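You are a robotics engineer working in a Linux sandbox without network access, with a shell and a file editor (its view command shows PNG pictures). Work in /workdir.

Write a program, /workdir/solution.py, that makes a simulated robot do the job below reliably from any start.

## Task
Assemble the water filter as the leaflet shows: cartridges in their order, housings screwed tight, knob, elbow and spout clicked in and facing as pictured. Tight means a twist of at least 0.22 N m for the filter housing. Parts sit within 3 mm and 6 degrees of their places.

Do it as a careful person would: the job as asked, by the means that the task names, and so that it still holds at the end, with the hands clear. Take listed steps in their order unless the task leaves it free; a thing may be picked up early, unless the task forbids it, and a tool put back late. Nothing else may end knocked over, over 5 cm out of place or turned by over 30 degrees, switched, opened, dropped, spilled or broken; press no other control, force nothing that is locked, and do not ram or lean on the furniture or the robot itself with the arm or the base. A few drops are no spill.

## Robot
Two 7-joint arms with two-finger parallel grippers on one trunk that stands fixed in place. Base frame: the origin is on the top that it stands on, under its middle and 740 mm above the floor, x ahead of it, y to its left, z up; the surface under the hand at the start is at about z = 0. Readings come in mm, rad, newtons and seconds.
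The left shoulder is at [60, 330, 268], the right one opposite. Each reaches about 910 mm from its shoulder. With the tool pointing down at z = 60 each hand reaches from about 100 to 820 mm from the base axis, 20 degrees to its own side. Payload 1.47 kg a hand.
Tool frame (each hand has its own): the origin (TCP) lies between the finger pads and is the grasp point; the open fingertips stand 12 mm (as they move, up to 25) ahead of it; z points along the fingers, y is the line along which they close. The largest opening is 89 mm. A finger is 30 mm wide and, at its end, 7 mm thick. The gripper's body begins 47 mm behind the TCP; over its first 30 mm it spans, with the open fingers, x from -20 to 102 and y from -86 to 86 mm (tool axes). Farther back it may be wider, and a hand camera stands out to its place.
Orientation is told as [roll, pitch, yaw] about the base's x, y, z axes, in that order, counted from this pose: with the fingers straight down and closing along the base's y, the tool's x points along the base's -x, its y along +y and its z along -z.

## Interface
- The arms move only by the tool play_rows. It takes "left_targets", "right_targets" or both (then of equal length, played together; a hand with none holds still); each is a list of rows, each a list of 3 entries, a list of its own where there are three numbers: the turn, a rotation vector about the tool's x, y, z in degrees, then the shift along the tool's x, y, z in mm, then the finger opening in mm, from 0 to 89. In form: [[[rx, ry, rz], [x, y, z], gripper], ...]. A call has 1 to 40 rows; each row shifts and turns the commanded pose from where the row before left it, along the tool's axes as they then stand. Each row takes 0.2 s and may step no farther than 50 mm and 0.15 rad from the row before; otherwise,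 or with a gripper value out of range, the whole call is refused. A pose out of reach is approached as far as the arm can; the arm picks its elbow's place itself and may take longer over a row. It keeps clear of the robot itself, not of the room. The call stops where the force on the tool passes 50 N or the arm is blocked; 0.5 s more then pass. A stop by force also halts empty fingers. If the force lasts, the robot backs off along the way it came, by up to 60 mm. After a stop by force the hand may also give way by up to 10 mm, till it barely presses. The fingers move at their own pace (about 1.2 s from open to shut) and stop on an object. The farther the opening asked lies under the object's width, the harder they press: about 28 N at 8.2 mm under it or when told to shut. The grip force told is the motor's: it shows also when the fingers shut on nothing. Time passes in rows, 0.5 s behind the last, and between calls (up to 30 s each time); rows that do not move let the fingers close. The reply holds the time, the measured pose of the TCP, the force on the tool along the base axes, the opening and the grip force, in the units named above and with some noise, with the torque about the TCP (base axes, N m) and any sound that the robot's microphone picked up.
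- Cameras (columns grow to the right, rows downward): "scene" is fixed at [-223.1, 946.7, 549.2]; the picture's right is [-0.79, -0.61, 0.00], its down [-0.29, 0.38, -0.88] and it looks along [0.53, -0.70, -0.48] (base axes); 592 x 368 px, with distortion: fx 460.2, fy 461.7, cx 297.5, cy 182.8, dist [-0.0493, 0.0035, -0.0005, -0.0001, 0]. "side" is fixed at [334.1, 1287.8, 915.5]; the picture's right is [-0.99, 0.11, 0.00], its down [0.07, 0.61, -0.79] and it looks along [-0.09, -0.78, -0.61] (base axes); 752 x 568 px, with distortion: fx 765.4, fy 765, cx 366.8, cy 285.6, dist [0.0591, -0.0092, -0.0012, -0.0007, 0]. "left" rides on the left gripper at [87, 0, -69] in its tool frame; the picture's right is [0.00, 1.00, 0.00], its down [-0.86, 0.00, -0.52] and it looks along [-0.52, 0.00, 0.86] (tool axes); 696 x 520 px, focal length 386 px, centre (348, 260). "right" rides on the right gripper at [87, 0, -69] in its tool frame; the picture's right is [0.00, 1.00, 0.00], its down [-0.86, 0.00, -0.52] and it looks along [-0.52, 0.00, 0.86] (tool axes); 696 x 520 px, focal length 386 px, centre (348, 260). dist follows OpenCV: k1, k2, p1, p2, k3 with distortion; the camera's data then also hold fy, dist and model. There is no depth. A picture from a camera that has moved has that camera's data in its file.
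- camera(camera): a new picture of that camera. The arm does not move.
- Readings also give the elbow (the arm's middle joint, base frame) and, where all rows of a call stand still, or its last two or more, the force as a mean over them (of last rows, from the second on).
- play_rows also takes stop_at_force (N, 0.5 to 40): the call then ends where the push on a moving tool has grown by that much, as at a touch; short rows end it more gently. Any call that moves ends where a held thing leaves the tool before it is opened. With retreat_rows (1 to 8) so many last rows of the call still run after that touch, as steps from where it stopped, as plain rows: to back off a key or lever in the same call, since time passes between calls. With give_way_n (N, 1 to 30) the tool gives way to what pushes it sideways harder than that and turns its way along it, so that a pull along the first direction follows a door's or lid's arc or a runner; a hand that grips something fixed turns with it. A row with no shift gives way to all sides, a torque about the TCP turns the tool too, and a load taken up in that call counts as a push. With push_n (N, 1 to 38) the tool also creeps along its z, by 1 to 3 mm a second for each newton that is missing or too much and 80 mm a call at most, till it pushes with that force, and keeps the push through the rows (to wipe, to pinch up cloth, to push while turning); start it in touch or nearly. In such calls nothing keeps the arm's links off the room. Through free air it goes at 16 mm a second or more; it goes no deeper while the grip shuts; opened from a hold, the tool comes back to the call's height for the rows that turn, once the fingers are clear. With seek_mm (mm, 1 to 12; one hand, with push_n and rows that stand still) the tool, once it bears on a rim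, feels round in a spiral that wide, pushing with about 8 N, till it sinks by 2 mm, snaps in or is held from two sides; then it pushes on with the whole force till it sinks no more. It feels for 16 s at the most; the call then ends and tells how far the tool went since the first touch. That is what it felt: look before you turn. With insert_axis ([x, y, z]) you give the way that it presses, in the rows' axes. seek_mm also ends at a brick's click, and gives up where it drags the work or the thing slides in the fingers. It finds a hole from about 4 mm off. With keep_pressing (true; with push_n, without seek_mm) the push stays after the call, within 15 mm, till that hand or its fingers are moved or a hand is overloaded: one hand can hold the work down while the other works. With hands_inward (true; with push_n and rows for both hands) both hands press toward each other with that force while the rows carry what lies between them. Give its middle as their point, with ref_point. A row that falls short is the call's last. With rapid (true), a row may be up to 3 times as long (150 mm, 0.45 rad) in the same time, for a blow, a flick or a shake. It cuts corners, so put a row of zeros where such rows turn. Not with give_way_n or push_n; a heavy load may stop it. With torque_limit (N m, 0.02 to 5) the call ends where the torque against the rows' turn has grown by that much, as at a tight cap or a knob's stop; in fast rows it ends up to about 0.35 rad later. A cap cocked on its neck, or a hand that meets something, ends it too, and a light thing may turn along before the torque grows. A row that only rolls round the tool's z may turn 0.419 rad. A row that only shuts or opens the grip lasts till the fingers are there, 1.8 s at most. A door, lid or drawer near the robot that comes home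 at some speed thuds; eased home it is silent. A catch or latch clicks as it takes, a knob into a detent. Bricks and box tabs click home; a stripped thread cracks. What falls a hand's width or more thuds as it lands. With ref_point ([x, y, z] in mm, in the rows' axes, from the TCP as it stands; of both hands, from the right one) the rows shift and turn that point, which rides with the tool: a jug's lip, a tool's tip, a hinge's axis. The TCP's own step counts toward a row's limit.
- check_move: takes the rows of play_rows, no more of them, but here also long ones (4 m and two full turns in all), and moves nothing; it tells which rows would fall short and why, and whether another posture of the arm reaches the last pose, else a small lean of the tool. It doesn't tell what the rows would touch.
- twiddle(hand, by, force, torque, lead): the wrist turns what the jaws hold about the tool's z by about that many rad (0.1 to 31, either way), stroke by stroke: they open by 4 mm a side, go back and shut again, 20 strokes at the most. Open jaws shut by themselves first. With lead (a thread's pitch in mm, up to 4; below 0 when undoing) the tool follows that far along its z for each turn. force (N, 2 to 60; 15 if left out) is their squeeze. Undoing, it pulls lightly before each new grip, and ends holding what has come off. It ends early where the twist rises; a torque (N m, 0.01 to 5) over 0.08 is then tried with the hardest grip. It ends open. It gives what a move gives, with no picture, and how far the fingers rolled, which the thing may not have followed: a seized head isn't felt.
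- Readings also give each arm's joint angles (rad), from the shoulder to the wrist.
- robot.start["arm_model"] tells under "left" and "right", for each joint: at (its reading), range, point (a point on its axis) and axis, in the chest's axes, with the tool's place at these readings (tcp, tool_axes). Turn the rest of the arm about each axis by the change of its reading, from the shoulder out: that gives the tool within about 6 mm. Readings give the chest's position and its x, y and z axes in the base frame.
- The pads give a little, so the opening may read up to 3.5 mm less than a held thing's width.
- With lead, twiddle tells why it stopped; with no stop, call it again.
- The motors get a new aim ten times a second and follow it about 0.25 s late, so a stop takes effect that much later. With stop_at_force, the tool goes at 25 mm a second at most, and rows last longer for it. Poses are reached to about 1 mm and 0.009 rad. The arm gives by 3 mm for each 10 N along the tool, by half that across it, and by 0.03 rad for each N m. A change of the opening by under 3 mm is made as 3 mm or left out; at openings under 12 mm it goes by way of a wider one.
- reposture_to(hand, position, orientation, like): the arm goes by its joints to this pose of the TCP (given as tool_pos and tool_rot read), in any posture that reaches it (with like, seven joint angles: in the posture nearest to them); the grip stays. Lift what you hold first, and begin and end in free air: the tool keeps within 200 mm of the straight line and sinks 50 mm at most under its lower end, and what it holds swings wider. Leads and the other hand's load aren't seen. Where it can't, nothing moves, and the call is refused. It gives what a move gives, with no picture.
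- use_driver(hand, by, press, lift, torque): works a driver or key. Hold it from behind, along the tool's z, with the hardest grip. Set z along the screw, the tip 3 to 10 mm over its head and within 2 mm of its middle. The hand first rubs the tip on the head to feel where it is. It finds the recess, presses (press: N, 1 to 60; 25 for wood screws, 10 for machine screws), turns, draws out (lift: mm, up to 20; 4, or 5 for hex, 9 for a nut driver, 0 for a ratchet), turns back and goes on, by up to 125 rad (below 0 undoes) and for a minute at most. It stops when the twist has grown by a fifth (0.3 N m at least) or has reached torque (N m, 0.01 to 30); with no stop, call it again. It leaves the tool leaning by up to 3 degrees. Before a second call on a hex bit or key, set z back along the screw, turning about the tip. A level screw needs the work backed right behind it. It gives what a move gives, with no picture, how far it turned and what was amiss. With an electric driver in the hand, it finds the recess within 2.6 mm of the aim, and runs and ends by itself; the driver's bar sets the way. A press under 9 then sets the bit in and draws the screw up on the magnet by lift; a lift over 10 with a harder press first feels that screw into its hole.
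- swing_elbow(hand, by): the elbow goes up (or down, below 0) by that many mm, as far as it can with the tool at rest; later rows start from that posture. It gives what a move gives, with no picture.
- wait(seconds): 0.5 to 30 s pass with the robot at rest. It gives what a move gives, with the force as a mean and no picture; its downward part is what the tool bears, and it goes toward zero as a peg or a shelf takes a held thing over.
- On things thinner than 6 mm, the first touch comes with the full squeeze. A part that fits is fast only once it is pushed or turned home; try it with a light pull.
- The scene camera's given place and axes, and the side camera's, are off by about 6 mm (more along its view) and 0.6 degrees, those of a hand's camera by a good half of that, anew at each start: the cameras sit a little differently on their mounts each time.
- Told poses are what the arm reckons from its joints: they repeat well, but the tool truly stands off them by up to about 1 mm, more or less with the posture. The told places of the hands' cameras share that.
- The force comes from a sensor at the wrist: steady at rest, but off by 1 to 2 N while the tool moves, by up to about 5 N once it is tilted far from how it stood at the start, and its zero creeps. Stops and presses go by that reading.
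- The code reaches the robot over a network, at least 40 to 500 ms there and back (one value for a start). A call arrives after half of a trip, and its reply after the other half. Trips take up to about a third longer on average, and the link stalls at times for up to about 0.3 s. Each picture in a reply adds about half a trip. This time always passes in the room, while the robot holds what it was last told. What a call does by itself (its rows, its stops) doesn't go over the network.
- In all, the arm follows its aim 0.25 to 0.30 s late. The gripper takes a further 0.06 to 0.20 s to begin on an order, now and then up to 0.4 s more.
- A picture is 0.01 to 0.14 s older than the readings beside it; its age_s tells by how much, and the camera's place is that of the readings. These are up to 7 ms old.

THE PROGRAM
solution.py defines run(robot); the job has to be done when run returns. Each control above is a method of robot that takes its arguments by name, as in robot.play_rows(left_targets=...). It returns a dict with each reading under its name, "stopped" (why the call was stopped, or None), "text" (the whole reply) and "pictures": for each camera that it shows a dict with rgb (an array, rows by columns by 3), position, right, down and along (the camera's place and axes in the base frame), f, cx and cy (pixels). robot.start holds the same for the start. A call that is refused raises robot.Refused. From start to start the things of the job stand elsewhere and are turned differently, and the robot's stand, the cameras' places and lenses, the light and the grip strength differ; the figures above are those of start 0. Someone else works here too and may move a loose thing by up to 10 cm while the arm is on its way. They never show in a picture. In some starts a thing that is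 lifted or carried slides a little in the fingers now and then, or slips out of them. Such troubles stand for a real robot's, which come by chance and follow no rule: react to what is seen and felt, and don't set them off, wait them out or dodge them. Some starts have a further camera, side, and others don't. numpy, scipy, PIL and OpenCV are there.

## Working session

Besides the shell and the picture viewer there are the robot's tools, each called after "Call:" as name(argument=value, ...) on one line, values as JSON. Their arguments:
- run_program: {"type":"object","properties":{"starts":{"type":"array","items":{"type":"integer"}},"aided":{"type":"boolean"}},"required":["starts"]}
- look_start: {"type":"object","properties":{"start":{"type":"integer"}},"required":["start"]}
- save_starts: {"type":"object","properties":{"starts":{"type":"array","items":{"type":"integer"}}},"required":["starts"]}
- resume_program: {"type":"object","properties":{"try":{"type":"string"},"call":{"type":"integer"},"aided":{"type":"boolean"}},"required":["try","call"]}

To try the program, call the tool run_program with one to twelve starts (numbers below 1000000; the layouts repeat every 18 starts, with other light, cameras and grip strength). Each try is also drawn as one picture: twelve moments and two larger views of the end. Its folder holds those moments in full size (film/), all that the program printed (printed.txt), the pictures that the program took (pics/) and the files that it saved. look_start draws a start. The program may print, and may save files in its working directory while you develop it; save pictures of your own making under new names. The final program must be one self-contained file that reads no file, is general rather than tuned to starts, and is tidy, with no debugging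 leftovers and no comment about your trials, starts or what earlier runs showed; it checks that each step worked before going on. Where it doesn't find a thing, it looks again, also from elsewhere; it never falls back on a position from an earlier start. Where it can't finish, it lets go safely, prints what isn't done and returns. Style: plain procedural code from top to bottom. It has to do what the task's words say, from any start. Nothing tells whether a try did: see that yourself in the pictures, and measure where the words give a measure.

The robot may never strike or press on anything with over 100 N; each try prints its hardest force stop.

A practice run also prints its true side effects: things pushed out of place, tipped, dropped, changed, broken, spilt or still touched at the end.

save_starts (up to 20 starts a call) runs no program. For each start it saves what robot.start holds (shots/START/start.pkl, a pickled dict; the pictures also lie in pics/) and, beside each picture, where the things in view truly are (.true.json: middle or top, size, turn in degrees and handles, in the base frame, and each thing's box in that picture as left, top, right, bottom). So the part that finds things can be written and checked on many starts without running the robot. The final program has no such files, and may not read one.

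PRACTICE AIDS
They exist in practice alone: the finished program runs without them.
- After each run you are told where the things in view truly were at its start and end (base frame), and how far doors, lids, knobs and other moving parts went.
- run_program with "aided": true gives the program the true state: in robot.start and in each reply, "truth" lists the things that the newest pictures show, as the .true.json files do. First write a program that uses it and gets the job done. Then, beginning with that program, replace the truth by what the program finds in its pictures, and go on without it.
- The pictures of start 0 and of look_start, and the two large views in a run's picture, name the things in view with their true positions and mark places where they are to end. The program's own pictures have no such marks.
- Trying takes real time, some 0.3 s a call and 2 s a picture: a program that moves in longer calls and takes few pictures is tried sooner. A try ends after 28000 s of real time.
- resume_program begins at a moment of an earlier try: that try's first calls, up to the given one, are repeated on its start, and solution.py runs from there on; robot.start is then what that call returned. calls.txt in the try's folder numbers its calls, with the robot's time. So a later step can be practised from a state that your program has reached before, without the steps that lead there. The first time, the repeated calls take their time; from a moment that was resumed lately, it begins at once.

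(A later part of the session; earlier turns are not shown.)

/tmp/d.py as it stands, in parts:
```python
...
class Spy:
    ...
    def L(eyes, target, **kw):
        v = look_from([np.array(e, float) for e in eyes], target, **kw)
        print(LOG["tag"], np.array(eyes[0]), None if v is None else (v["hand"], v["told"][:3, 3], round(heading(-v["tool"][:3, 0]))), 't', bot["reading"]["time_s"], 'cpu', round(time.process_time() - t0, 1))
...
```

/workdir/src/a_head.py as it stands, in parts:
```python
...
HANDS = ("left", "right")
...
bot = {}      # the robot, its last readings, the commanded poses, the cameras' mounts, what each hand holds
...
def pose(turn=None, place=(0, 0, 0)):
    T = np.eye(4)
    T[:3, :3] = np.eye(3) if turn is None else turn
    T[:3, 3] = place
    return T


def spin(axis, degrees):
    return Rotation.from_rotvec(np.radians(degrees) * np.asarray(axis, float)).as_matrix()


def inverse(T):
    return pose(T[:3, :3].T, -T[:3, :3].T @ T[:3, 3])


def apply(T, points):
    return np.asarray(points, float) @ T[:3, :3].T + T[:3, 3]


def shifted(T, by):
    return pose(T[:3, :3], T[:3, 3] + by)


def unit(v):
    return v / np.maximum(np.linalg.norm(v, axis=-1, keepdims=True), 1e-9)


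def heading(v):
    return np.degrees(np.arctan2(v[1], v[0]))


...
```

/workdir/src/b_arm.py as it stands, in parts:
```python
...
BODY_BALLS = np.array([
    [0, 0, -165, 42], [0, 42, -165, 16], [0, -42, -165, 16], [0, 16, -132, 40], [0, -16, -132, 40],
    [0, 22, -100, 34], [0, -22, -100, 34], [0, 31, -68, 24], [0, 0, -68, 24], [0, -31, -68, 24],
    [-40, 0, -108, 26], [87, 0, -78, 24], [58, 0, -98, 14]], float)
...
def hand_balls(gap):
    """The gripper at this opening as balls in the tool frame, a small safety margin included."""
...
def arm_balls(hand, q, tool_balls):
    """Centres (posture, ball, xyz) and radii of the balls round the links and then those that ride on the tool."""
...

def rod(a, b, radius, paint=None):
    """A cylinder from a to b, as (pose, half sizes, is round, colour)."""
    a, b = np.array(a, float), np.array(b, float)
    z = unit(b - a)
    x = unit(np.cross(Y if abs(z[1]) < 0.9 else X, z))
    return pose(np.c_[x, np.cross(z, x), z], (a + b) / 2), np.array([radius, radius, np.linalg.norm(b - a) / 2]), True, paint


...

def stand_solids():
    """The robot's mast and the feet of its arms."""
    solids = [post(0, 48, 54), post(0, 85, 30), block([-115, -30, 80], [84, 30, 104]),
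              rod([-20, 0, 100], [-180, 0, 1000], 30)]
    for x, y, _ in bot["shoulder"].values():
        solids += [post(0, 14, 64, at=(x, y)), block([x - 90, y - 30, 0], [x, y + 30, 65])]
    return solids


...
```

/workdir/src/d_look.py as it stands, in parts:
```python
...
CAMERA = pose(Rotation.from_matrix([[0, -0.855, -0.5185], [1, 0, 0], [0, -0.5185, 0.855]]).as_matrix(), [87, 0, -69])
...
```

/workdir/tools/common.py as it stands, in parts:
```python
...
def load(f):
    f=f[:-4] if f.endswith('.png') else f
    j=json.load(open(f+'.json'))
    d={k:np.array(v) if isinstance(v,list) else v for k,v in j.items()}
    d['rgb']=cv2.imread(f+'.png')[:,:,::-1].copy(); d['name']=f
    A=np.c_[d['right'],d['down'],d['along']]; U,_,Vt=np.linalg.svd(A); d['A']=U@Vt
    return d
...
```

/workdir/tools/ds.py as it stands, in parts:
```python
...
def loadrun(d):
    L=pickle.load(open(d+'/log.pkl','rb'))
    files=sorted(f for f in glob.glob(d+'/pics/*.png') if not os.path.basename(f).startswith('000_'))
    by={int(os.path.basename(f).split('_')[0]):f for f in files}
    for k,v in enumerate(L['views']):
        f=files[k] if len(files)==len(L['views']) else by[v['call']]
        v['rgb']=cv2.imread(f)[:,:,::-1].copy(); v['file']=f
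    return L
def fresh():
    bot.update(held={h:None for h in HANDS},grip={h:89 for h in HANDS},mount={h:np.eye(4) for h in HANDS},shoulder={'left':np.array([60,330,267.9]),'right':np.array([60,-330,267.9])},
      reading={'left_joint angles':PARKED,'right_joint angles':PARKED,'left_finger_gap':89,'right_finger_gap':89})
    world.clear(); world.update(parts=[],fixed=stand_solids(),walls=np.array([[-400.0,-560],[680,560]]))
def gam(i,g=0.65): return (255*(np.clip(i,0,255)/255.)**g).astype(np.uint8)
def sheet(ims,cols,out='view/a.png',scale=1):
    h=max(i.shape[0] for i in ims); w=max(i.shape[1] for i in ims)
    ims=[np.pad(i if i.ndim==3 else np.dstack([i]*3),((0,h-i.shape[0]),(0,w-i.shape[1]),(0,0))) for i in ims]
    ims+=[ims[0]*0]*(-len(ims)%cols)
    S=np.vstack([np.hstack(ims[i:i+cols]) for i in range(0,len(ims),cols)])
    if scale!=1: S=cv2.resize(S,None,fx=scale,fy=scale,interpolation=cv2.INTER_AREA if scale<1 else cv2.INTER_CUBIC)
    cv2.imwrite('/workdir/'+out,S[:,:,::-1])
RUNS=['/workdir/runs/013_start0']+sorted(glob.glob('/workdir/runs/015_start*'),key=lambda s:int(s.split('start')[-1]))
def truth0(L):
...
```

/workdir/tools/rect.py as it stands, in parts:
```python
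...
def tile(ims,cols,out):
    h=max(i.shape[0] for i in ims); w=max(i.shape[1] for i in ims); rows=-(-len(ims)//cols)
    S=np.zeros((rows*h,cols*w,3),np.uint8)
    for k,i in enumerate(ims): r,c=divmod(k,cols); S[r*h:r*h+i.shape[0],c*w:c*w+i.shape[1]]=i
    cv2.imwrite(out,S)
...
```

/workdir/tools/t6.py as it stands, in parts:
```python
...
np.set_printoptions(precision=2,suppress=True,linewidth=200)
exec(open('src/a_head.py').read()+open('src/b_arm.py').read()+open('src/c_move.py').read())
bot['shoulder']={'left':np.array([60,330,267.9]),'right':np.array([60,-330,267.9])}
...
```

```bash
cd /workdir; python - <<'E'
s=open('src/b_arm.py').read()
a=s.index('def rod('); b=s.index('def stand_solids')
s=s[:a]+'''def rod(a, b, radius, paint=None, bore=0):
    """A cylinder or tube from a to b, as (pose, half sizes, bore, paint). A block has None for its bore."""
    a, b = np.array(a, float), np.array(b, float)
    z = unit(b - a)
    x = unit(np.cross(Y if abs(z[1]) < 0.9 else X, z))
    half = np.array([radius, radius, np.linalg.norm(b - a) / 2])
    return pose(np.c_[x, np.cross(z, x), z], (a + b) / 2), half, bore, paint


def post(bottom, top, radius, paint=None, bore=0, at=(0, 0)):
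    return rod([*at, bottom], [*at, top], radius, paint, bore)


def block(low, high, paint=None):
    low, high = np.array(low, float), np.array(high, float)
    return pose(None, (low + high) / 2), (high - low) / 2, None, paint


def placed(solids, T):
    return [(T @ own, *rest) for own, *rest in solids]


def distance_to(points, solids, limit=60.0):
    """Signed distance from each point to the nearest solid, up to the limit."""
    nearest = np.full(len(points), limit)
    low, high = points.min(0) - limit, points.max(0) + limit
    for T, half, bore, _ in solids:
        extent = abs(T[:3, :3]) @ half
        if (T[:3, 3] + extent < low).any() or (T[:3, 3] - extent > high).any():
            continue
        local = abs((points - T[:3, 3]) @ T[:3, :3])
        over = local - half
        if bore is not None:
            radius = np.hypot(local[:, 0], local[:, 1])
            over = np.c_[np.maximum(radius - half[0], bore - radius if bore else -np.inf), over[:, 2]]
        gap = np.sqrt((np.maximum(over, 0) ** 2).sum(1)) + np.minimum(over.max(1), 0)
        np.minimum(nearest, gap, out=nearest)
    return nearest


'''+s[b:]
open('src/b_arm.py','w').write(s)
E
cat > src/e_fit.py <<'E'
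# ---------------------------------------------------------------- fitting shapes to pictures

def camera_pose(view):
    return view["told"] @ bot["mount"][view["hand"]]


def pixels(view, points):
    """Where points, given in the camera's axes, lie in the picture."""
    return view["f"] * points[..., :2] / np.maximum(points[..., 2:], 1) + view["centre"]


def sample(image, places, order=1):
    return ndimage.map_coordinates(image, [places[..., 1], places[..., 0]], order=order, cval=0)


def clear_of_robot(view):
    """1 for the pixels that no part of the robot covers."""
    if "clear" not in view:
        clear = np.ones(view["rgb"].shape[:2], np.uint8)
        to_camera = inverse(camera_pose(view))
        ring = np.array([[np.cos(a), np.sin(a)] for a in np.arange(12) * np.pi / 6])

        def outlines(centres, radii):
            centres = apply(to_camera, centres)
            across = unit(np.cross(centres, Y + 1e-3))
            both = np.stack([across, unit(np.cross(centres, across))], 1)
            return centres[:, None] + (radii[:, None, None] + 1) * (ring @ both)

        shapes = []
        for hand, q in view["joints"].items():
            centres, radii = arm_balls(hand, q, BODY_BALLS[:0] if hand == view["hand"] else hand_balls(89))
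            shapes += list(outlines(centres[0], 1.1 * radii))
        for finger in np.split(hand_balls(view["gap"])[len(BODY_BALLS):], 2):
            rims = outlines(apply(view["tool"], finger[:, :3]), finger[:, 3] - 1.5)
            shapes += [rims[:-6].reshape(-1, 3), rims[-11:].reshape(-1, 3)]
        for shape in shapes:
            if shape[:, 2].min() > 10:
                cv2.fillConvexPoly(clear, cv2.convexHull(pixels(view, shape).round().astype(np.int32)), 0)
        view["clear"] = clear
    return view["clear"]


def hidden(eye, points, solids, shrink=0.3):
    """Which of the points lie behind one of the solids."""
    behind = np.zeros(len(points), bool)
    for T, half, bore, _ in solids:
        start, way = (eye - T[:3, 3]) @ T[:3, :3], (points - eye) @ T[:3, :3] + 1e-9
        ends = np.sort([(half - shrink - start) / way, (shrink - half - start) / way], axis=0)
        enter, leave = np.maximum(ends[0].max(1), 0), np.minimum(ends[1].min(1), 1)
        if bore is not None and (enter < leave).any():
            square = (way[:, :2] ** 2).sum(1)
            middle = -way[:, :2] @ start[:2] / square
            miss = start[:2] @ start[:2] - middle ** 2 * square
            outer, inner = (np.sqrt(np.maximum(r * r - miss, 0) / square) for r in (half[0] - shrink, bore + shrink))
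            enter, leave = np.maximum(enter, middle - outer), np.minimum(leave, middle + outer)
            leave[(middle - inner < enter) & (leave < middle + inner) & (bore > 0)] = 0
        behind |= (enter < leave) & (half.min() > shrink)
    return behind


def edges_of(solids, eye, spacing):
    """Points along the solids' edges and outlines as seen from the eye, and the edges' directions there."""
    points, along = [], []
    for T, half, bore, _ in solids:
        lines = []
        if bore is None:
            for axis, a, b in ((np.roll([1, 0, 0], k), np.roll([0, 1, 0], k), np.roll([0, 0, 1], k)) for k in range(3)):
                lines += [((i * a + j * b) * half, axis * half) for i in (-1, 1) for j in (-1, 1)]
        else:
            for radius in filter(None, (half[0], bore)):
                angles = np.linspace(0, 2 * np.pi, int(np.clip(6.3 * radius / spacing, 10, 64)), endpoint=False)
                circle = np.c_[np.cos(angles), np.sin(angles), 0 * angles]
                for z in (half[2], -half[2])[:1 + (half[2] > 0.5)]:
                    points.append(apply(T, radius * circle + z * Z))
                    along.append(np.cross(Z, circle) @ T[:3, :3].T)
            local = apply(inverse(T), eye)
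            if np.hypot(*local[:2]) > 1.2 * half[0]:
                aside = np.degrees(np.arccos(half[0] / np.hypot(*local[:2])))
                lines += [(spin(Z, heading(local) + s * aside) @ X * half[0], half[2] * Z) for s in (-1, 1)]
        for middle, arm in lines:
            count = int(min(30, 2 * np.linalg.norm(arm) / spacing))
            points.append(apply(T, middle + np.linspace(-1, 1, count + 2)[1:-1, None] * arm))
            along.append(np.tile(unit(T[:3, :3] @ arm), (count, 1)))
    return np.vstack(points), np.vstack(along)


def find_edges(view, solids, T, others, width):
    """Looks for the edges of the solids, posed T in the camera's axes, up to so many pixels across each.

    Gives the points on the solids, the pixels found for them, the directions across and the contrast.
    """
    eye = inverse(T)[:3, 3]
    points, along = edges_of(solids, eye, 3 * np.linalg.norm(eye) / view["f"])
    seen = apply(T, points)
    places = pixels(view, seen)
    across = unit((pixels(view, apply(T, points + 0.1 * along)) - places)[:, ::-1] * [1, -1])
    keep = (seen[:, 2] > 20) & np.all([sample(clear_of_robot(view), places + s * (width + 2) * across, 0) for s in (-1, 0, 1)], 0)
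    keep[keep] = ~hidden(eye, points[keep], solids) & ~hidden(camera_pose(view)[:3, 3], apply(camera_pose(view), seen[keep]), others, -1)
    points, places, across = points[keep], places[keep], across[keep]
    if not keep.any():
        return points, places, across, np.zeros(0)
    if "tone" not in view:
        view["tone"] = cv2.GaussianBlur(np.log(view["rgb"].astype(np.float32) + 25), (0, 0), 0.7)
    steps = np.arange(-width - 1, width + 1.1, 0.5)
    grid = places[:, None, None] + steps[:, None, None] * across[:, None, None] + [[-1], [0], [1]] * (across[:, None, None, ::-1] * [1, -1])
    grid = grid.reshape(len(points), -1, 2).astype(np.float32)
    profile = cv2.remap(view["tone"], grid, None, cv2.INTER_CUBIC).reshape(len(points), -1, 3, 3).mean(2)
    slope = profile[:, 2:] - profile[:, :-2]
    slope = np.sqrt(slope.mean(2) ** 2 + 4 * slope.var(2))
    before, here, after = slope[:, :-2], slope[:, 1:-1], slope[:, 2:]
    peaks = np.where((here >= before) & (here >= after), here, 0)
    rows, best = np.arange(len(points)), (np.sqrt(peaks) * np.exp(-0.7 * (steps[2:-2] / width) ** 2)).argmax(1)
    before, here, after = before[rows, best], here[rows, best], after[rows, best]
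    offset = steps[2:-2][best] + np.clip(0.25 * (after - before) / np.maximum(2 * here - before - after, 1e-6), -0.5, 0.5)
    return points, places + offset[:, None] * across, across, peaks[rows, best]


def fit_edges(views, solids, poses_for, spread, widths, others=()):
    """Finds the values, each about its spread in size, for which poses_for(values) lays the solids on the pictures' edges.

    Also gives, for each view, how many edge points it should show and for how many of them an edge is there.
    """
    values, spread = np.zeros(len(spread)), np.array(spread, float)

    def misses(trial):
        return [((pixels(view, apply(T, points)) - places) * across).sum(1)
                for view, T, (points, places, across, _) in zip(views, poses_for(trial), found)]

    for width in widths:
        found = [find_edges(view, solids, T, others, width) for view, T in zip(views, poses_for(values))]
        trust = np.clip((np.concatenate([edges[3] for edges in found]) - 0.01) / 0.05, 0, 1)
        start, miss = values, np.concatenate(misses(values))
        J = np.array([np.concatenate(misses(values + step)) - miss for step in np.diag(0.01 * spread)]).T * 100
        for scale in np.geomspace(width, 0.2 * width + 0.2, 8):
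            left = miss + J @ ((values - start) / spread)
            weight = trust / (1 + (left / scale) ** 2) ** 2 / (2 + scale ** 2)
            values = values - spread * np.linalg.solve(J.T * weight @ J + np.eye(len(values)), J.T @ (weight * left) + values / spread)
    return values, np.array([(len(miss), ((abs(miss) < 0.9) & (edges[3] > 0.025)).sum()) for miss, edges in zip(misses(values), found)])


def small_move(values):
    """The pose for a shift (mm) and a rotation vector (degrees)."""
    return pose(Rotation.from_rotvec(np.radians(values[3:6])).as_matrix(), values[:3])


def fit_pose(views, solids, T, spread, widths=(5, 3, 2, 1.5), others=(), about=None):
    """Refines a pose by a shift and a turn of this spread, in the axes of a frame (the room's, at the thing, if none).

    Also gives the share of its edges that the pictures bear out.
    """
    about = pose(None, T[:3, 3]) if about is None else about
    rest, cameras = inverse(about) @ T, [inverse(camera_pose(view)) @ about for view in views]
    values, counts = fit_edges(views, solids, lambda v: [C @ small_move(v) @ rest for C in cameras], spread, widths, others)
    return about @ small_move(values) @ rest, counts[:, 1].sum() / max(counts[:, 0].sum(), 25)


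E
cat > src/f_parts.py <<'E'
# ---------------------------------------------------------------- the parts

NECKS = [(20, 100), (20, 18), (20, -64)]
DRIP_RING, INLET, OUTLET, SHAFT = (-28, -138), (-29.5, 152), (36, -138), (-39.6, -23)
PLATE = 32
SHAPES = {
    "base": [block([-61, -172.5, 0], [61, 172.5, PLATE], "white"), post(PLATE, 37, 26, "white", 23, DRIP_RING),
             post(PLATE, 48, 9.5, "white", 4.3, INLET), post(PLATE, 48, 9.7, "white", 6.7, OUTLET),
             post(PLATE, 37, 10.5, "white", at=SHAFT), post(37, 49.5, 3.2, "white", at=SHAFT)]
    + [solid for at in NECKS for solid in (post(PLATE, 48, 20.85, "white", 17.9, at), post(PLATE, 58, 5, "white", at=at))],
}


E
cat >> tools/ds.py <<'E'
def draw(v,solids,T,others=(),box=None,scale=2,width=1.5,im=None,col=None):
    C=inverse(camera_pose(v))@T
    P,pl,ac,st=find_edges(v,solids,C,others,width); uv=pixels(v,apply(C,P))
    if im is None:
        im=gam(v['rgb']); im=np.where(clear_of_robot(v)[...,None],im,im//2+np.array([0,40,40],np.uint8)).astype(np.uint8)
        im=cv2.resize(im,None,fx=scale,fy=scale,interpolation=cv2.INTER_CUBIC)
    for q,p,s in zip(uv,pl,st):
        good=np.linalg.norm(q-p)<0.9 and s>0.025
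        cv2.circle(im,tuple((((q+.5)*scale-.5)*16).astype(int).tolist()),12,col or((0,255,0) if good else (255,0,0)),-1,cv2.LINE_AA,4)
    if box:
        c=(uv.mean(0) if len(uv) else pixels(v,C[:3,3]))*scale; im=cv2.getRectSubPix(im,(box,box),(float(c[0]),float(c[1])))
    return im
E
cat > tools/t7.py <<'E'
exec(open('/workdir/tools/ds.py').read())
fresh(); L=loadrun(RUNS[0]); b=[t for t in truth0(L) if 'base' in t['name']][0]
B=pose(spin(Z,b['yaw']+90),[*b['centre'][:2],0])
V=[v for v in L['views'] if v['tag']=='cal']
def poses_for(x):
    M={h:small_move(x[6*k:6*k+6]) for k,h in enumerate(HANDS)}; T=B@small_move([x[12],x[13],0,0,0,x[14]])
    return [inverse(shifted(v['told'],x[15+3*k:18+3*k])@M[v['hand']])@T for k,v in enumerate(V)]
t=time.time()
x,c=fit_edges(V,SHAPES['base'],poses_for,[5,5,5,.5,.5,.5]*2+[10,10,3]+[.4]*3*len(V),(14,8,5,3,2,1.5,1.5))
print(x[:15],c.T,time.time()-t); print(x[15:].reshape(-1,3).T); print(np.load('view/cal0.npy'))
for k,h in enumerate(HANDS): bot['mount'][h]=small_move(x[6*k:6*k+6])
B=B@small_move([x[12],x[13],0,0,0,x[14]])
for v in V: v.pop('clear')
H=[v for v in L['views'] if v['tag']=='filter base']
sheet([draw(v,SHAPES['base'],B,scale=1.2) for v in [V[0],V[2],V[5]]+H],2)
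E
python tools/t7.py
```

```text
[-0.21 -1.47 -1.02  0.13  0.13  0.08 -5.06 -0.97 -7.73  0.09  0.03  0.01  0.33 -0.16  0.09] [[1026  958  939  955  983  944 1039  932]
 [ 823  787  758  778  801  779  814  740]] 0.9028220176696777
[[-0.13 -0.15 -0.17 -0.01  0.08  0.15  0.05  0.17]
 [ 0.11  0.14 -0.09 -0.03 -0.04  0.04 -0.02 -0.1 ]
 [-0.01  0.04 -0.05  0.02  0.05  0.04 -0.12  0.03]]
[[ 0.52 -1.49 -0.71  0.11  0.01  0.3 ]
 [-4.77 -1.14 -7.28  0.08 -0.02  0.24]]
```

View /workdir/view/a.png

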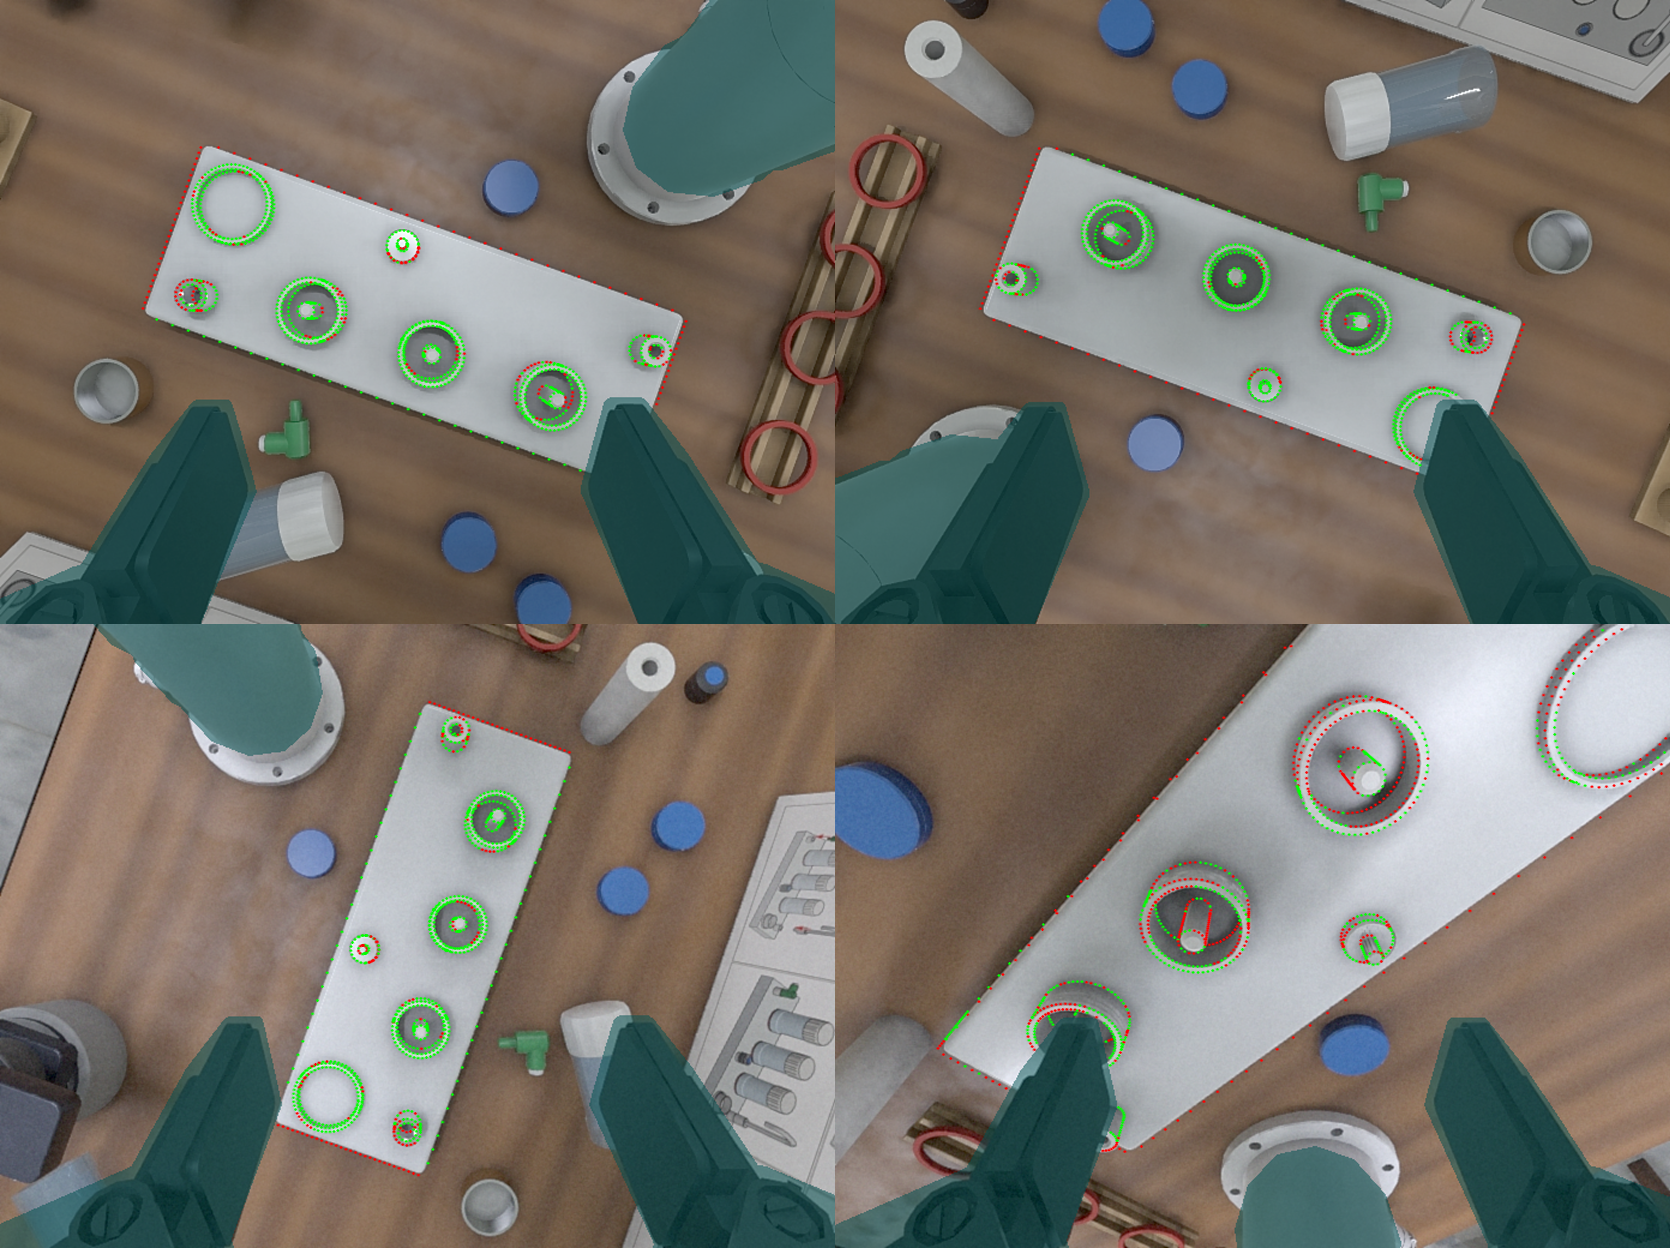

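```bash
cd /workdir; python - <<'E'
exec(open('/workdir/tools/ds.py').read())
ims=[]
for d in (RUNS[2],RUNS[4]):
    L=loadrun(d)
    ims+=[cv2.resize(gam(v['rgb'],.8)[:400],None,fx=2.2,fy=2.2,interpolation=cv2.INTER_CUBIC) for v in L['views'] if v['tag']=='filter base']
sheet(ims,1)
E
```

```text
(no output)
```

View /workdir/view/a.png

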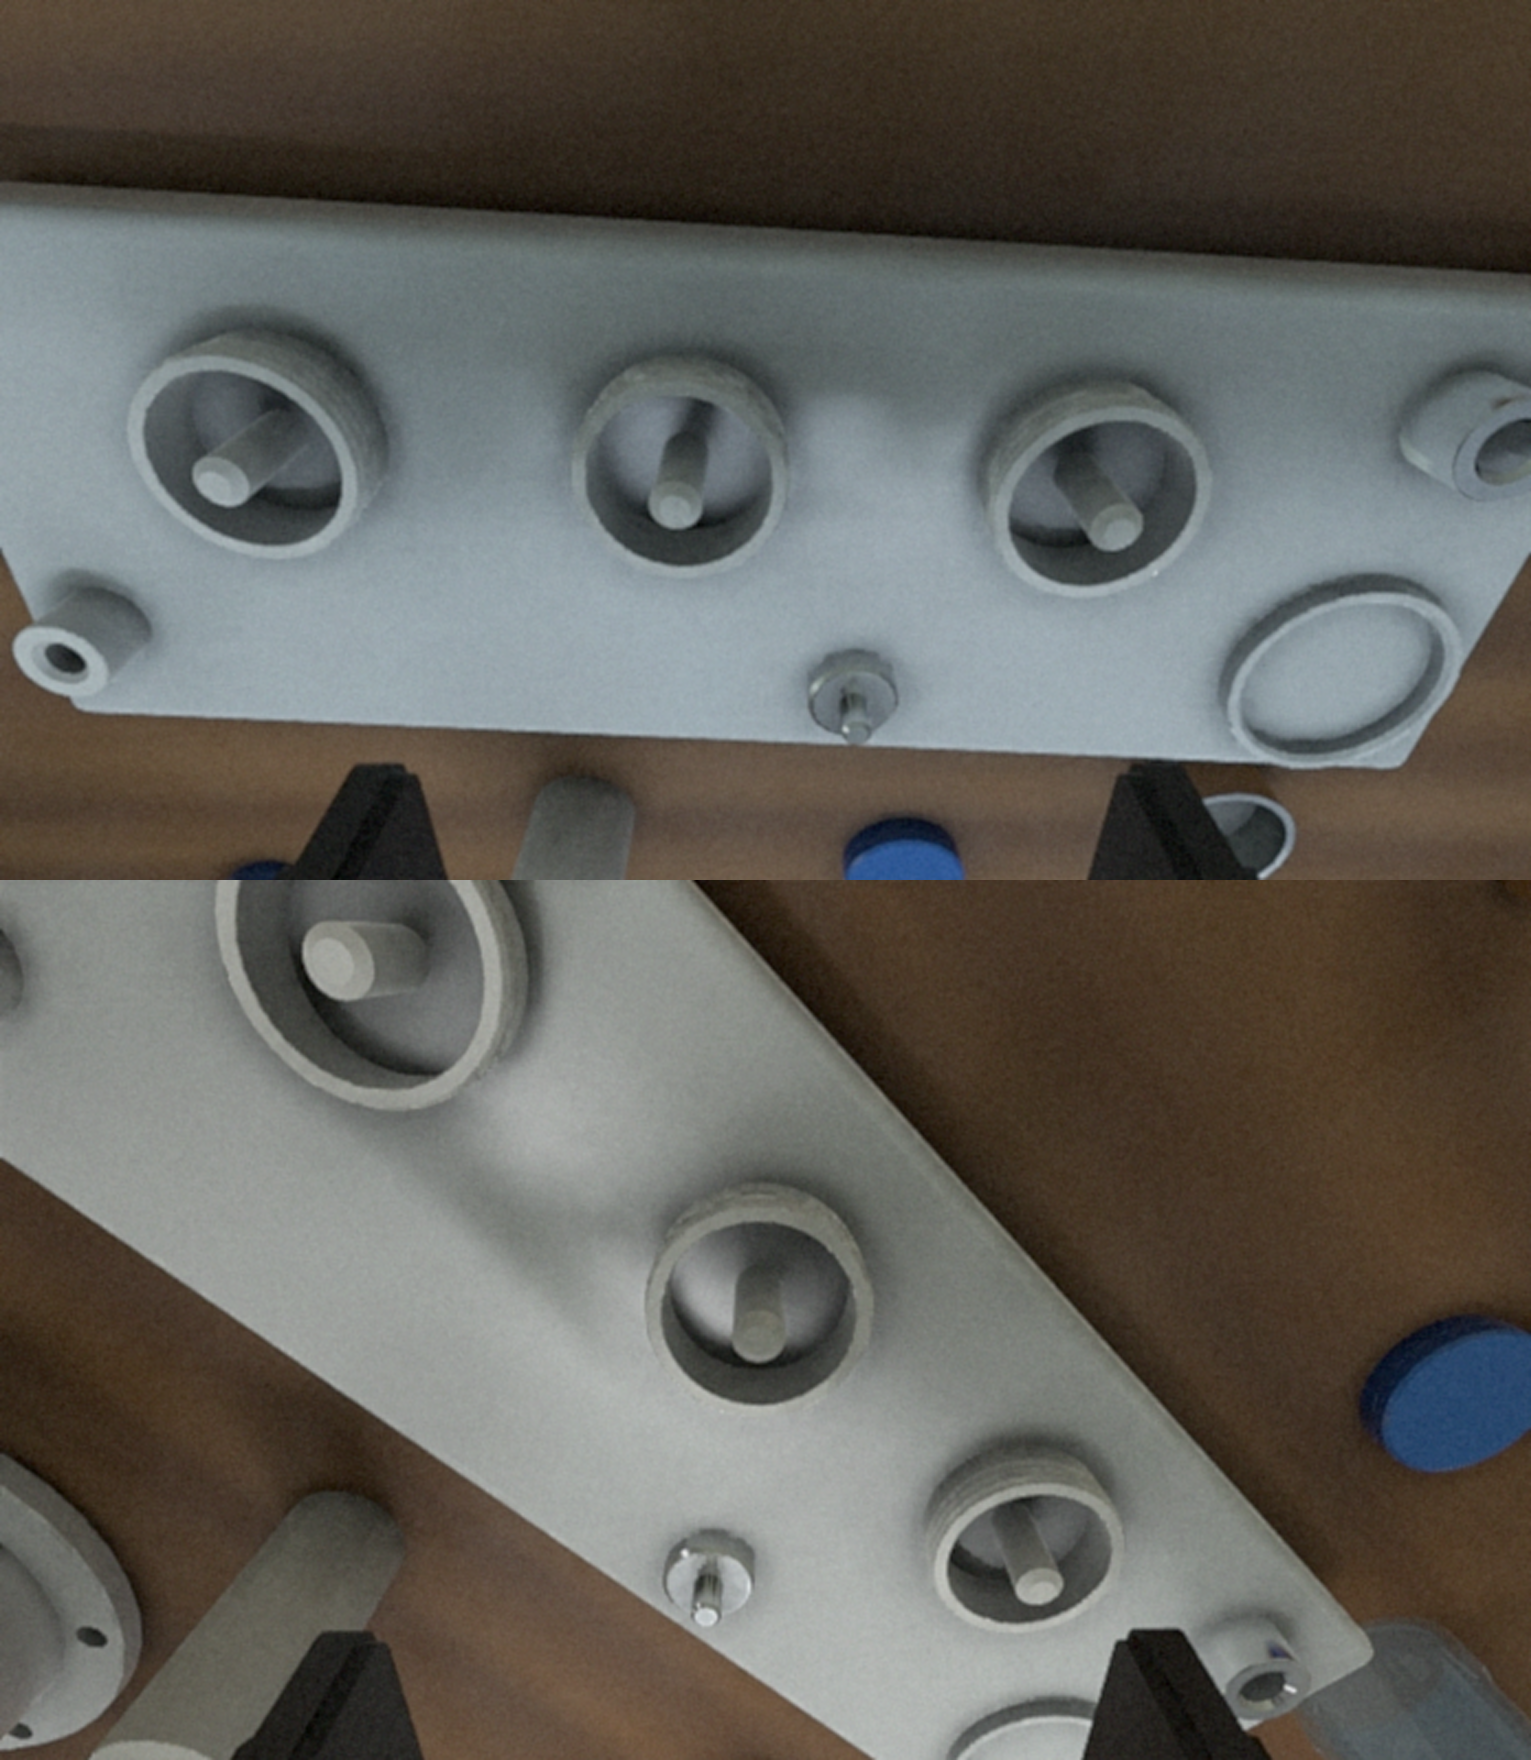

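```bash
cd /workdir; cat > tools/geo.py <<'E'
exec(open('/workdir/tools/ds.py').read())
def sees(v,B,n=120):
    C=inverse(camera_pose(v))@B; q=apply(C,np.array([[20,100,48],[20,18,48],[20,-64,48]])); u=pixels(v,q)
    return (sample(clear_of_robot(v),u,0)*(q[:,2]>50)).sum()>=2
def calib(L,S,x0=None,widths=(14,8,5,3,2,1.5,1.5),tags=None):
    fresh(); T=truth0(L); b=[t for t in T if 'base' in t['name']][0]
    B=pose(spin(Z,b['yaw']+90),[*b['centre'][:2],0])
    V=[v for v in L['views'] if sees(v,B) and (tags is None or v['tag'] in tags)]
    if x0 is None:
        Vh=[v for v in V if v['tag']=='cal']
        def pf(x):
            M={h:small_move(x[6*k:6*k+6]) for k,h in enumerate(HANDS)}; T=B@small_move([x[12],x[13],0,0,0,x[14]])
            return [inverse(v['told']@M[v['hand']])@T for v in Vh]
        x0,c=fit_edges(Vh,S,pf,[5,5,5,.5,.5,.5]*2+[10,10,3],(14,8,5,3))
    def pf(x):
        y=x0[:15]+x[:15]
        M={h:small_move(y[6*k:6*k+6]) for k,h in enumerate(HANDS)}; T=B@small_move([y[12],y[13],0,0,0,y[14]])
        return [inverse(shifted(v['told'],x[15+3*k:18+3*k])@M[v['hand']])@T for k,v in enumerate(V)]
    x,c=fit_edges(V,S,pf,[5,5,5,.5,.5,.5]*2+[10,10,3]+[.3]*3*len(V),(3,2,1.5,1.5))
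    Ts=pf(x); x[:15]+=x0[:15]
    return V,Ts,x,c,B@small_move([x[12],x[13],0,0,0,x[14]])
def geofit(data,S,names=None):
    out=[]
    for i,s in enumerate(S):
        T,half,bore,paint=s; A=[];b=[];w=[]
        for v,C in data:
            P,pl,ac,st=find_edges(v,[s],C,placed(S[:i]+S[i+1:],camera_pose(v)@C)*0,2)
            if not len(P): continue
            k=~hidden(inverse(C)[:3,3],P,S); P,pl,ac,st=P[k],pl[k],ac[k],st[k]
            loc=apply(inverse(T),P); r=np.hypot(loc[:,0],loc[:,1]); o=np.ones(len(P)); top=(loc[:,2]+half[2])/(2*half[2])
            if bore is None: D=[o[:,None]*X,o[:,None]*Y,top[:,None]*Z,np.sign(loc)*X,np.sign(loc)*Y,(1-top)[:,None]*Z]
            else:
                rad=(loc*[1,1,0]/r[:,None])@T[:3,:3].T; outer=abs(r-half[0])<.01
                D=[o[:,None]*T[:3,0],o[:,None]*T[:3,1],(top>.999)[:,None]*T[:3,2],rad*outer[:,None],rad*~outer[:,None],(top<.001)[:,None]*T[:3,2]]
            u=pixels(v,apply(C,P))
            A.append(np.stack([((pixels(v,apply(C,P+.01*d))-u)*ac).sum(1)*100 for d in D],1)); b.append(((pl-u)*ac).sum(1)); w.append(np.clip((st-.01)/.05,0,1))
        if not A: out.append(np.zeros(6)); continue
        A=np.vstack(A);b=np.concatenate(b);w=np.concatenate(w); x=np.zeros(6)
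        for sc in (2,1.5,1,.7,.6,.6,.6):
            W=w/(1+((b-A@x)/sc)**2)**2; x=np.linalg.solve(A.T*W@A+np.eye(6)*2,A.T@(W*b))
        out.append(x); c=T[:3,3]+T[:3,:2]@x[:2]
        print(i,'at',c,'ends',np.round([(T[:3,3]@T[:3,2])-half[2]+x[5],T[:3,3]@T[:3,2]+half[2]+x[2]],2),'r %.2f'%(half[0]+x[3]),'in %.2f'%((half[1] if bore is None else bore)+x[4]),'d',x,len(b),'ok %.2f'%((abs(b-A@x)<.7)*w).mean())
    return out
if __name__=='__main__':
    S=SHAPES['base']; data=[]; CAL={}
    for d in RUNS:
        L=loadrun(d); V,Ts,x,c,B=calib(L,S); data+=list(zip(V,Ts)); CAL[d]=(x[:15],B)
        print(d[-7:],len(V),x[:15],round(c[:,1].sum()/c[:,0].sum(),2),x[15:].std().round(2))
    pickle.dump(CAL,open('view/cal.pkl','wb'))
    fresh(); geofit(data,S)
E
python tools/geo.py
```

```text
_start0 17 [-0.03 -1.09 -0.99  0.19  0.11  0.17 -5.52 -1.18 -7.67  0.08  0.1   0.09  0.31 -0.14  0.01] 0.79 0.12
_start2 15 [-1.33 -0.19 -3.15  0.11  0.43  0.   -2.12  0.58 -2.31  0.07 -0.07  0.03 -0.98 -0.56  0.37] 0.76 0.15
_start3 14 [-0.21  0.79  2.84 -0.37 -0.12  0.23  0.29 -3.81 -1.72  0.15 -0.16 -0.03 -0.46  0.19 -0.2 ] 0.76 0.19
_start4 13 [ 1.75  2.01 -1.34 -0.09 -0.02  0.4  -2.02 -2.76  6.23 -0.28  0.04  0.15  0.26 -0.04 -0.21] 0.77 0.17
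_start5 18 [ 4.05 -1.27  9.91 -0.12 -0.4  -0.01  1.6  -1.28  2.27  0.07  0.2   0.24 -0.58  0.23 -0.01] 0.76 0.19
_start7 15 [-2.3  -0.19 -5.65  0.23 -0.13  0.1   0.69 -0.76 -0.01  0.19 -0.25  0.41  0.12  0.54  0.06] 0.79 0.1
_start8 16 [ 1.09  2.16  1.18  0.41 -0.34 -0.15 -0.38  0.48 -6.62 -0.14  0.15  0.03 -0.01 -0.99 -0.12] 0.77 0.13
_start9 13 [ 1.75 -1.13  0.65 -0.14 -0.16 -0.19  2.85  1.78  6.71  0.05 -0.13  0.03 -1.26  0.44  0.48] 0.79 0.32
start10 16 [-0.4   0.93 -2.35  0.09  0.17  0.21 -1.05  0.19  5.05  0.24  0.04 -0.35 -0.55 -0.42  0.2 ] 0.74 0.13
start14 17 [-1.85  0.88 -0.05 -0.35  0.09 -0.08 -2.    3.59 -1.05  0.23 -0.01 -0.12 -0.06 -0.22  0.04] 0.78 0.14
start15 17 [-1.25 -2.42 -4.01 -0.26  0.22 -0.06 -0.3  -0.63 -8.12  0.    0.22 -0.33 -0.    0.34  0.5 ] 0.78 0.14
0 at [ 0.07  0.02 16.  ] ends [ 1.06 29.44] r 60.94 in 172.42 d [ 0.07  0.02 -2.56 -0.06 -0.08  1.06] 20525 ok 0.74
1 at [ -28.09 -137.96   34.5 ] ends [31.91 37.34] r 26.00 in 23.18 d [-0.09  0.04  0.34 -0.    0.18 -0.09] 22027 ok 0.74
2 at [-29.92 152.03  40.  ] ends [32.29 47.75] r 9.37 in 3.84 d [-0.42  0.03 -0.25 -0.13 -0.46  0.29] 7337 ok 0.74
3 at [  36.02 -138.12   40.  ] ends [31.83 48.15] r 10.32 in 6.73 d [ 0.02 -0.12  0.15  0.62  0.03 -0.17] 7681 ok 0.60
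4 at [-40.   -23.03  34.5 ] ends [30.36 37.86] r 9.94 in 0.00 d [-0.4  -0.03  0.86 -0.56  0.   -1.64] 5839 ok 0.71
5 at [-40.06 -23.08  43.25] ends [38.28 48.92] r 3.49 in 0.00 d [-0.46 -0.08 -0.58  0.29  0.    1.28] 3782 ok 0.65
6 at [ 20.07 100.08  40.  ] ends [32.37 47.93] r 20.75 in 17.79 d [ 0.07  0.08 -0.07 -0.1  -0.11  0.37] 19251 ok 0.82
7 at [ 20.06 100.03  45.  ] ends [32.67 56.23] r 4.97 in 0.00 d [ 0.06  0.03 -1.77 -0.03  0.    0.67] 4773 ok 0.84
8 at [20.05 18.01 40.  ] ends [32.4  47.97] r 20.83 in 17.76 d [ 0.05  0.01 -0.03 -0.02 -0.14  0.4 ] 21857 ok 0.83
9 at [20.01 17.97 45.  ] ends [32.76 56.26] r 4.94 in 0.00 d [ 0.01 -0.03 -1.74 -0.06  0.    0.76] 5487 ok 0.84
10 at [ 20.02 -64.04  40.  ] ends [32.46 47.96] r 20.79 in 17.79 d [ 0.02 -0.04 -0.04 -0.06 -0.11  0.46] 20773 ok 0.82
11 at [ 19.99 -64.04  45.  ] ends [32.73 56.16] r 4.92 in 0.00 d [-0.01 -0.04 -1.84 -0.08  0.    0.73] 5179 ok 0.85
```

```bash
cd /workdir; cat > src/f_parts.py <<'E'
# ---------------------------------------------------------------- the parts

NECKS = [(20, 100), (20, 18), (20, -64)]
DRIP_RING, INLET, OUTLET, SHAFT = (-28, -138), (-30, 152), (36, -138), (-40, -23)
PLATE = 32
SHAPES = {
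    "base": [block([-61, -172.5, 0], [61, 172.5, 29.5], "white"), post(PLATE, 37.2, 26, "white", 23.1, DRIP_RING),
             post(PLATE, 48, 9.4, "white", 5.8, INLET), post(45.6, 46.2, 5.8, "white", 4.2, INLET),
             post(PLATE, 48, 10.4, "white", 6.7, OUTLET), post(31, 38, 10, "white", at=SHAFT), post(38, 49, 3.5, "white", at=SHAFT)]
    + [solid for at in NECKS for solid in (post(PLATE, 48, 20.8, "white", 17.8, at), post(PLATE, 56.2, 5, "white", at=at))],
}


E
cat > tools/t8.py <<'E'
__name__='x'
exec(open('/workdir/tools/geo.py').read())
S=SHAPES['base']; data=[]; CAL={}
def err(xa,xb):
    o=[]
    for k in range(2):
        A,Bm=CAMERA@small_move(xa[6*k:6*k+6]),CAMERA@small_move(xb[6*k:6*k+6])
        p=apply(Bm@inverse(A),np.array([0,0,60.])); e=Bm[:3,3]; p=e+(p-e)*(60-e[2])/(p[2]-e[2]); o+=list(p[:2])
    return np.array(o)
for d in RUNS:
    L=loadrun(d); V,Ts,x,c,B=calib(L,S); data+=list(zip(V,Ts)); CAL[d]=(x[:15],B)
    V2,_,x2,c2,B2=calib(L,S,tags=('survey','cal'))
    print(d[-7:],len(V),len(V2),err(x,x2),(x2-x)[12:15],round(c[:,1].sum()/c[:,0].sum(),2),x[15:].std().round(2))
pickle.dump(CAL,open('view/cal.pkl','wb'))
fresh(); geofit(data,S[:7])
E
python tools/t8.py
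```

```text
Traceback (most recent call last):
  File "/workdir/tools/t8.py", line 13, in <module>
    print(d[-7:],len(V),len(V2),err(x,x2),(x2-x)[12:15],round(c[:,1].sum()/c[:,0].sum(),2),x[15:].std().round(2))
                                           ~~^~
ValueError: operands could not be broadcast together with shapes (54,) (66,) 
```

```bash
cd /workdir; sed -i 's/(x2-x)\[12:15\]/x2[12:15]-x[12:15]/' tools/t8.py; python tools/t8.py
```

```text
_start0 17 13 [ 0.07 -0.04 -0.36  0.27] [ 0.06 -0.04 -0.02] 0.86 0.13
_start2 15 13 [0.   0.   0.07 0.03] [ 0.01 -0.03 -0.02] 0.85 0.17
_start3 14 12 [-0.01  0.01 -0.18 -0.09] [-0.01 -0.09 -0.01] 0.84 0.21
_start4 13 12 [ 0.01 -0.01  0.27  0.17] [-0.02  0.06 -0.  ] 0.84 0.2
_start5 18 12 [-0.38  0.   -0.01  0.07] [ 0.02  0.01 -0.01] 0.84 0.2
_start7 15 13 [ 0.24 -0.06  0.01  0.  ] [ 0.02  0.01 -0.01] 0.86 0.14
_start8 16 12 [ 0.18 -0.2   0.12  0.06] [ 0.   -0.03  0.01] 0.84 0.14
_start9 13 13 [0. 0. 0. 0.] [0. 0. 0.] 0.89 0.36
start10 16 13 [-0.01  0.    0.51 -0.02] [-0.02 -0.02 -0.  ] 0.81 0.12
start14 17 13 [ 0.01 -0.01  0.24  0.08] [-0.    0.06  0.01] 0.87 0.15
start15 17 13 [-0.2   0.03  0.06  0.01] [-0.05  0.03 -0.03] 0.86 0.15
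0 at [ 0.05 -0.   14.75] ends [ 1.31 29.3 ] r 60.97 in 172.45 d [ 0.05 -0.   -0.2  -0.03 -0.05  1.31] 20468 ok 0.82
1 at [ -28.06 -137.98   34.6 ] ends [31.94 37.41] r 26.00 in 23.21 d [-0.06  0.02  0.21  0.    0.11 -0.06] 22082 ok 0.76
2 at [-30.05 152.13  40.  ] ends [32.2  48.07] r 9.43 in 5.08 d [-0.05  0.13  0.07  0.03 -0.72  0.2 ] 7780 ok 0.66
3 at [-30.05 152.09  45.9 ] ends [45.6 46.5] r 4.01 in 3.91 d [-0.05  0.09  0.3  -1.79 -0.29  0.  ] 2392 ok 0.82
4 at [  36.01 -138.1    40.  ] ends [31.91 48.09] r 10.42 in 6.71 d [ 0.01 -0.1   0.09  0.02  0.01 -0.09] 7963 ok 0.62
5 at [-40.07 -23.07  34.5 ] ends [30.88 37.91] r 9.91 in 0.00 d [-0.07 -0.07 -0.09 -0.09  0.   -0.12] 5760 ok 0.78
6 at [-40.11 -23.09  43.5 ] ends [38.5  48.23] r 3.58 in 0.00 d [-0.11 -0.09 -0.77  0.08  0.    0.5 ] 3601 ok 0.72
```

```bash
cd /workdir; sed -i 's/post(PLATE, 48, 9.4, "white", 5.8, INLET), post(45.6, 46.2, 5.8, "white", 4.2, INLET),/post(PLATE, 48, 9.4, "white", 5.5, INLET), post(46, 46.6, 4, "black", at=INLET),/; s/post(38, 49, 3.5/post(38, 48.4, 3.5/' src/f_parts.py
cat > tools/t8.py <<'E'
__name__='x'
exec(open('/workdir/tools/geo.py').read())
S=SHAPES['base']
for d in RUNS[6:9]:
    for s in (0.997,1,1.003):
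        L=loadrun(d)
        for v in L['views']: v['f']*=s
        V,Ts,x,c,B=calib(L,S)
        print(d[-7:],V[0]['f'],s,x[:12],round(c[:,1].sum()/c[:,0].sum(),3),x[15:].reshape(-1,3).std(0))
    if 'start9' in d:
        for v,o in zip(V,x[15:].reshape(-1,3)): print(v['hand'],v['tag'],v['told'][:3,3],o)
E
python tools/t8.py
```

```text
_start8 384.6426 0.997 [ 1.    2.46  2.09  0.46 -0.33 -0.17 -0.14  0.96 -5.23 -0.07  0.12  0.01] 0.844 [0.12 0.14 0.13]
_start8 385.8 1 [ 1.08  2.36  1.22  0.44 -0.35 -0.16 -0.18  0.77 -6.23 -0.1   0.12  0.01] 0.845 [0.13 0.15 0.15]
_start8 386.95739999999995 1.003 [ 1.16  2.25  0.35  0.42 -0.36 -0.16 -0.23  0.57 -7.23 -0.14  0.13  0.02] 0.845 [0.15 0.17 0.2 ]
_start9 384.6426 0.997 [ 0.26 -1.13  1.66 -0.14  0.1  -0.16  2.74  1.64  7.61  0.02 -0.11  0.04] 0.897 [0.22 0.57 0.16]
_start9 385.8 1 [ 0.33 -1.19  0.64 -0.15  0.08 -0.16  2.66  1.63  6.66  0.02 -0.1   0.04] 0.899 [0.21 0.57 0.15]
_start9 386.95739999999995 1.003 [ 0.42 -1.28 -0.36 -0.17  0.07 -0.16  2.58  1.63  5.7   0.02 -0.08  0.04] 0.897 [0.21 0.56 0.14]
right survey [ 369.5 -129.1  429.7] [-0.04 -0.42 -0.15]
left survey [369.8 129.3 430.3] [0.14 0.51 0.12]
left survey [370.2 389.3 430.6] [-0.22  0.61 -0.22]
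left survey [130.1   2.5 430.1] [-0.05  0.27 -0.  ]
left survey [130.3 273.3 430.7] [-0.3   0.4  -0.27]
left cal [314.2 137.9 340.3] [-0.38  0.53  0.1 ]
left cal [313.3 137.3 380.2] [0.14 0.37 0.14]
left cal [313.5 137.6 339.5] [0.   0.3  0.09]
left cal [313.9 137.8 379.8] [-0.13  0.45  0.03]
right cal [314.3 138.  339.6] [ 0.02 -0.63  0.01]
right cal [313.6 137.  380.1] [ 0.24 -0.66  0.05]
right cal [313.  137.8 340. ] [ 0.34 -0.88 -0.11]
right cal [314.1 138.1 379.9] [ 0.24 -0.84  0.19]
start10 384.6426 0.997 [-0.37  0.93 -0.86  0.09  0.16  0.21 -0.98  0.09  6.07  0.21  0.02 -0.37] 0.817 [0.11 0.15 0.12]
start10 385.8 1 [-0.3   0.86 -1.88  0.08  0.15  0.2  -1.06  0.01  5.26  0.19  0.03 -0.37] 0.816 [0.12 0.15 0.1 ]
start10 386.95739999999995 1.003 [-0.22  0.78 -2.91  0.06  0.14  0.2  -1.14 -0.08  4.45  0.18  0.05 -0.37] 0.816 [0.14 0.15 0.12]
```

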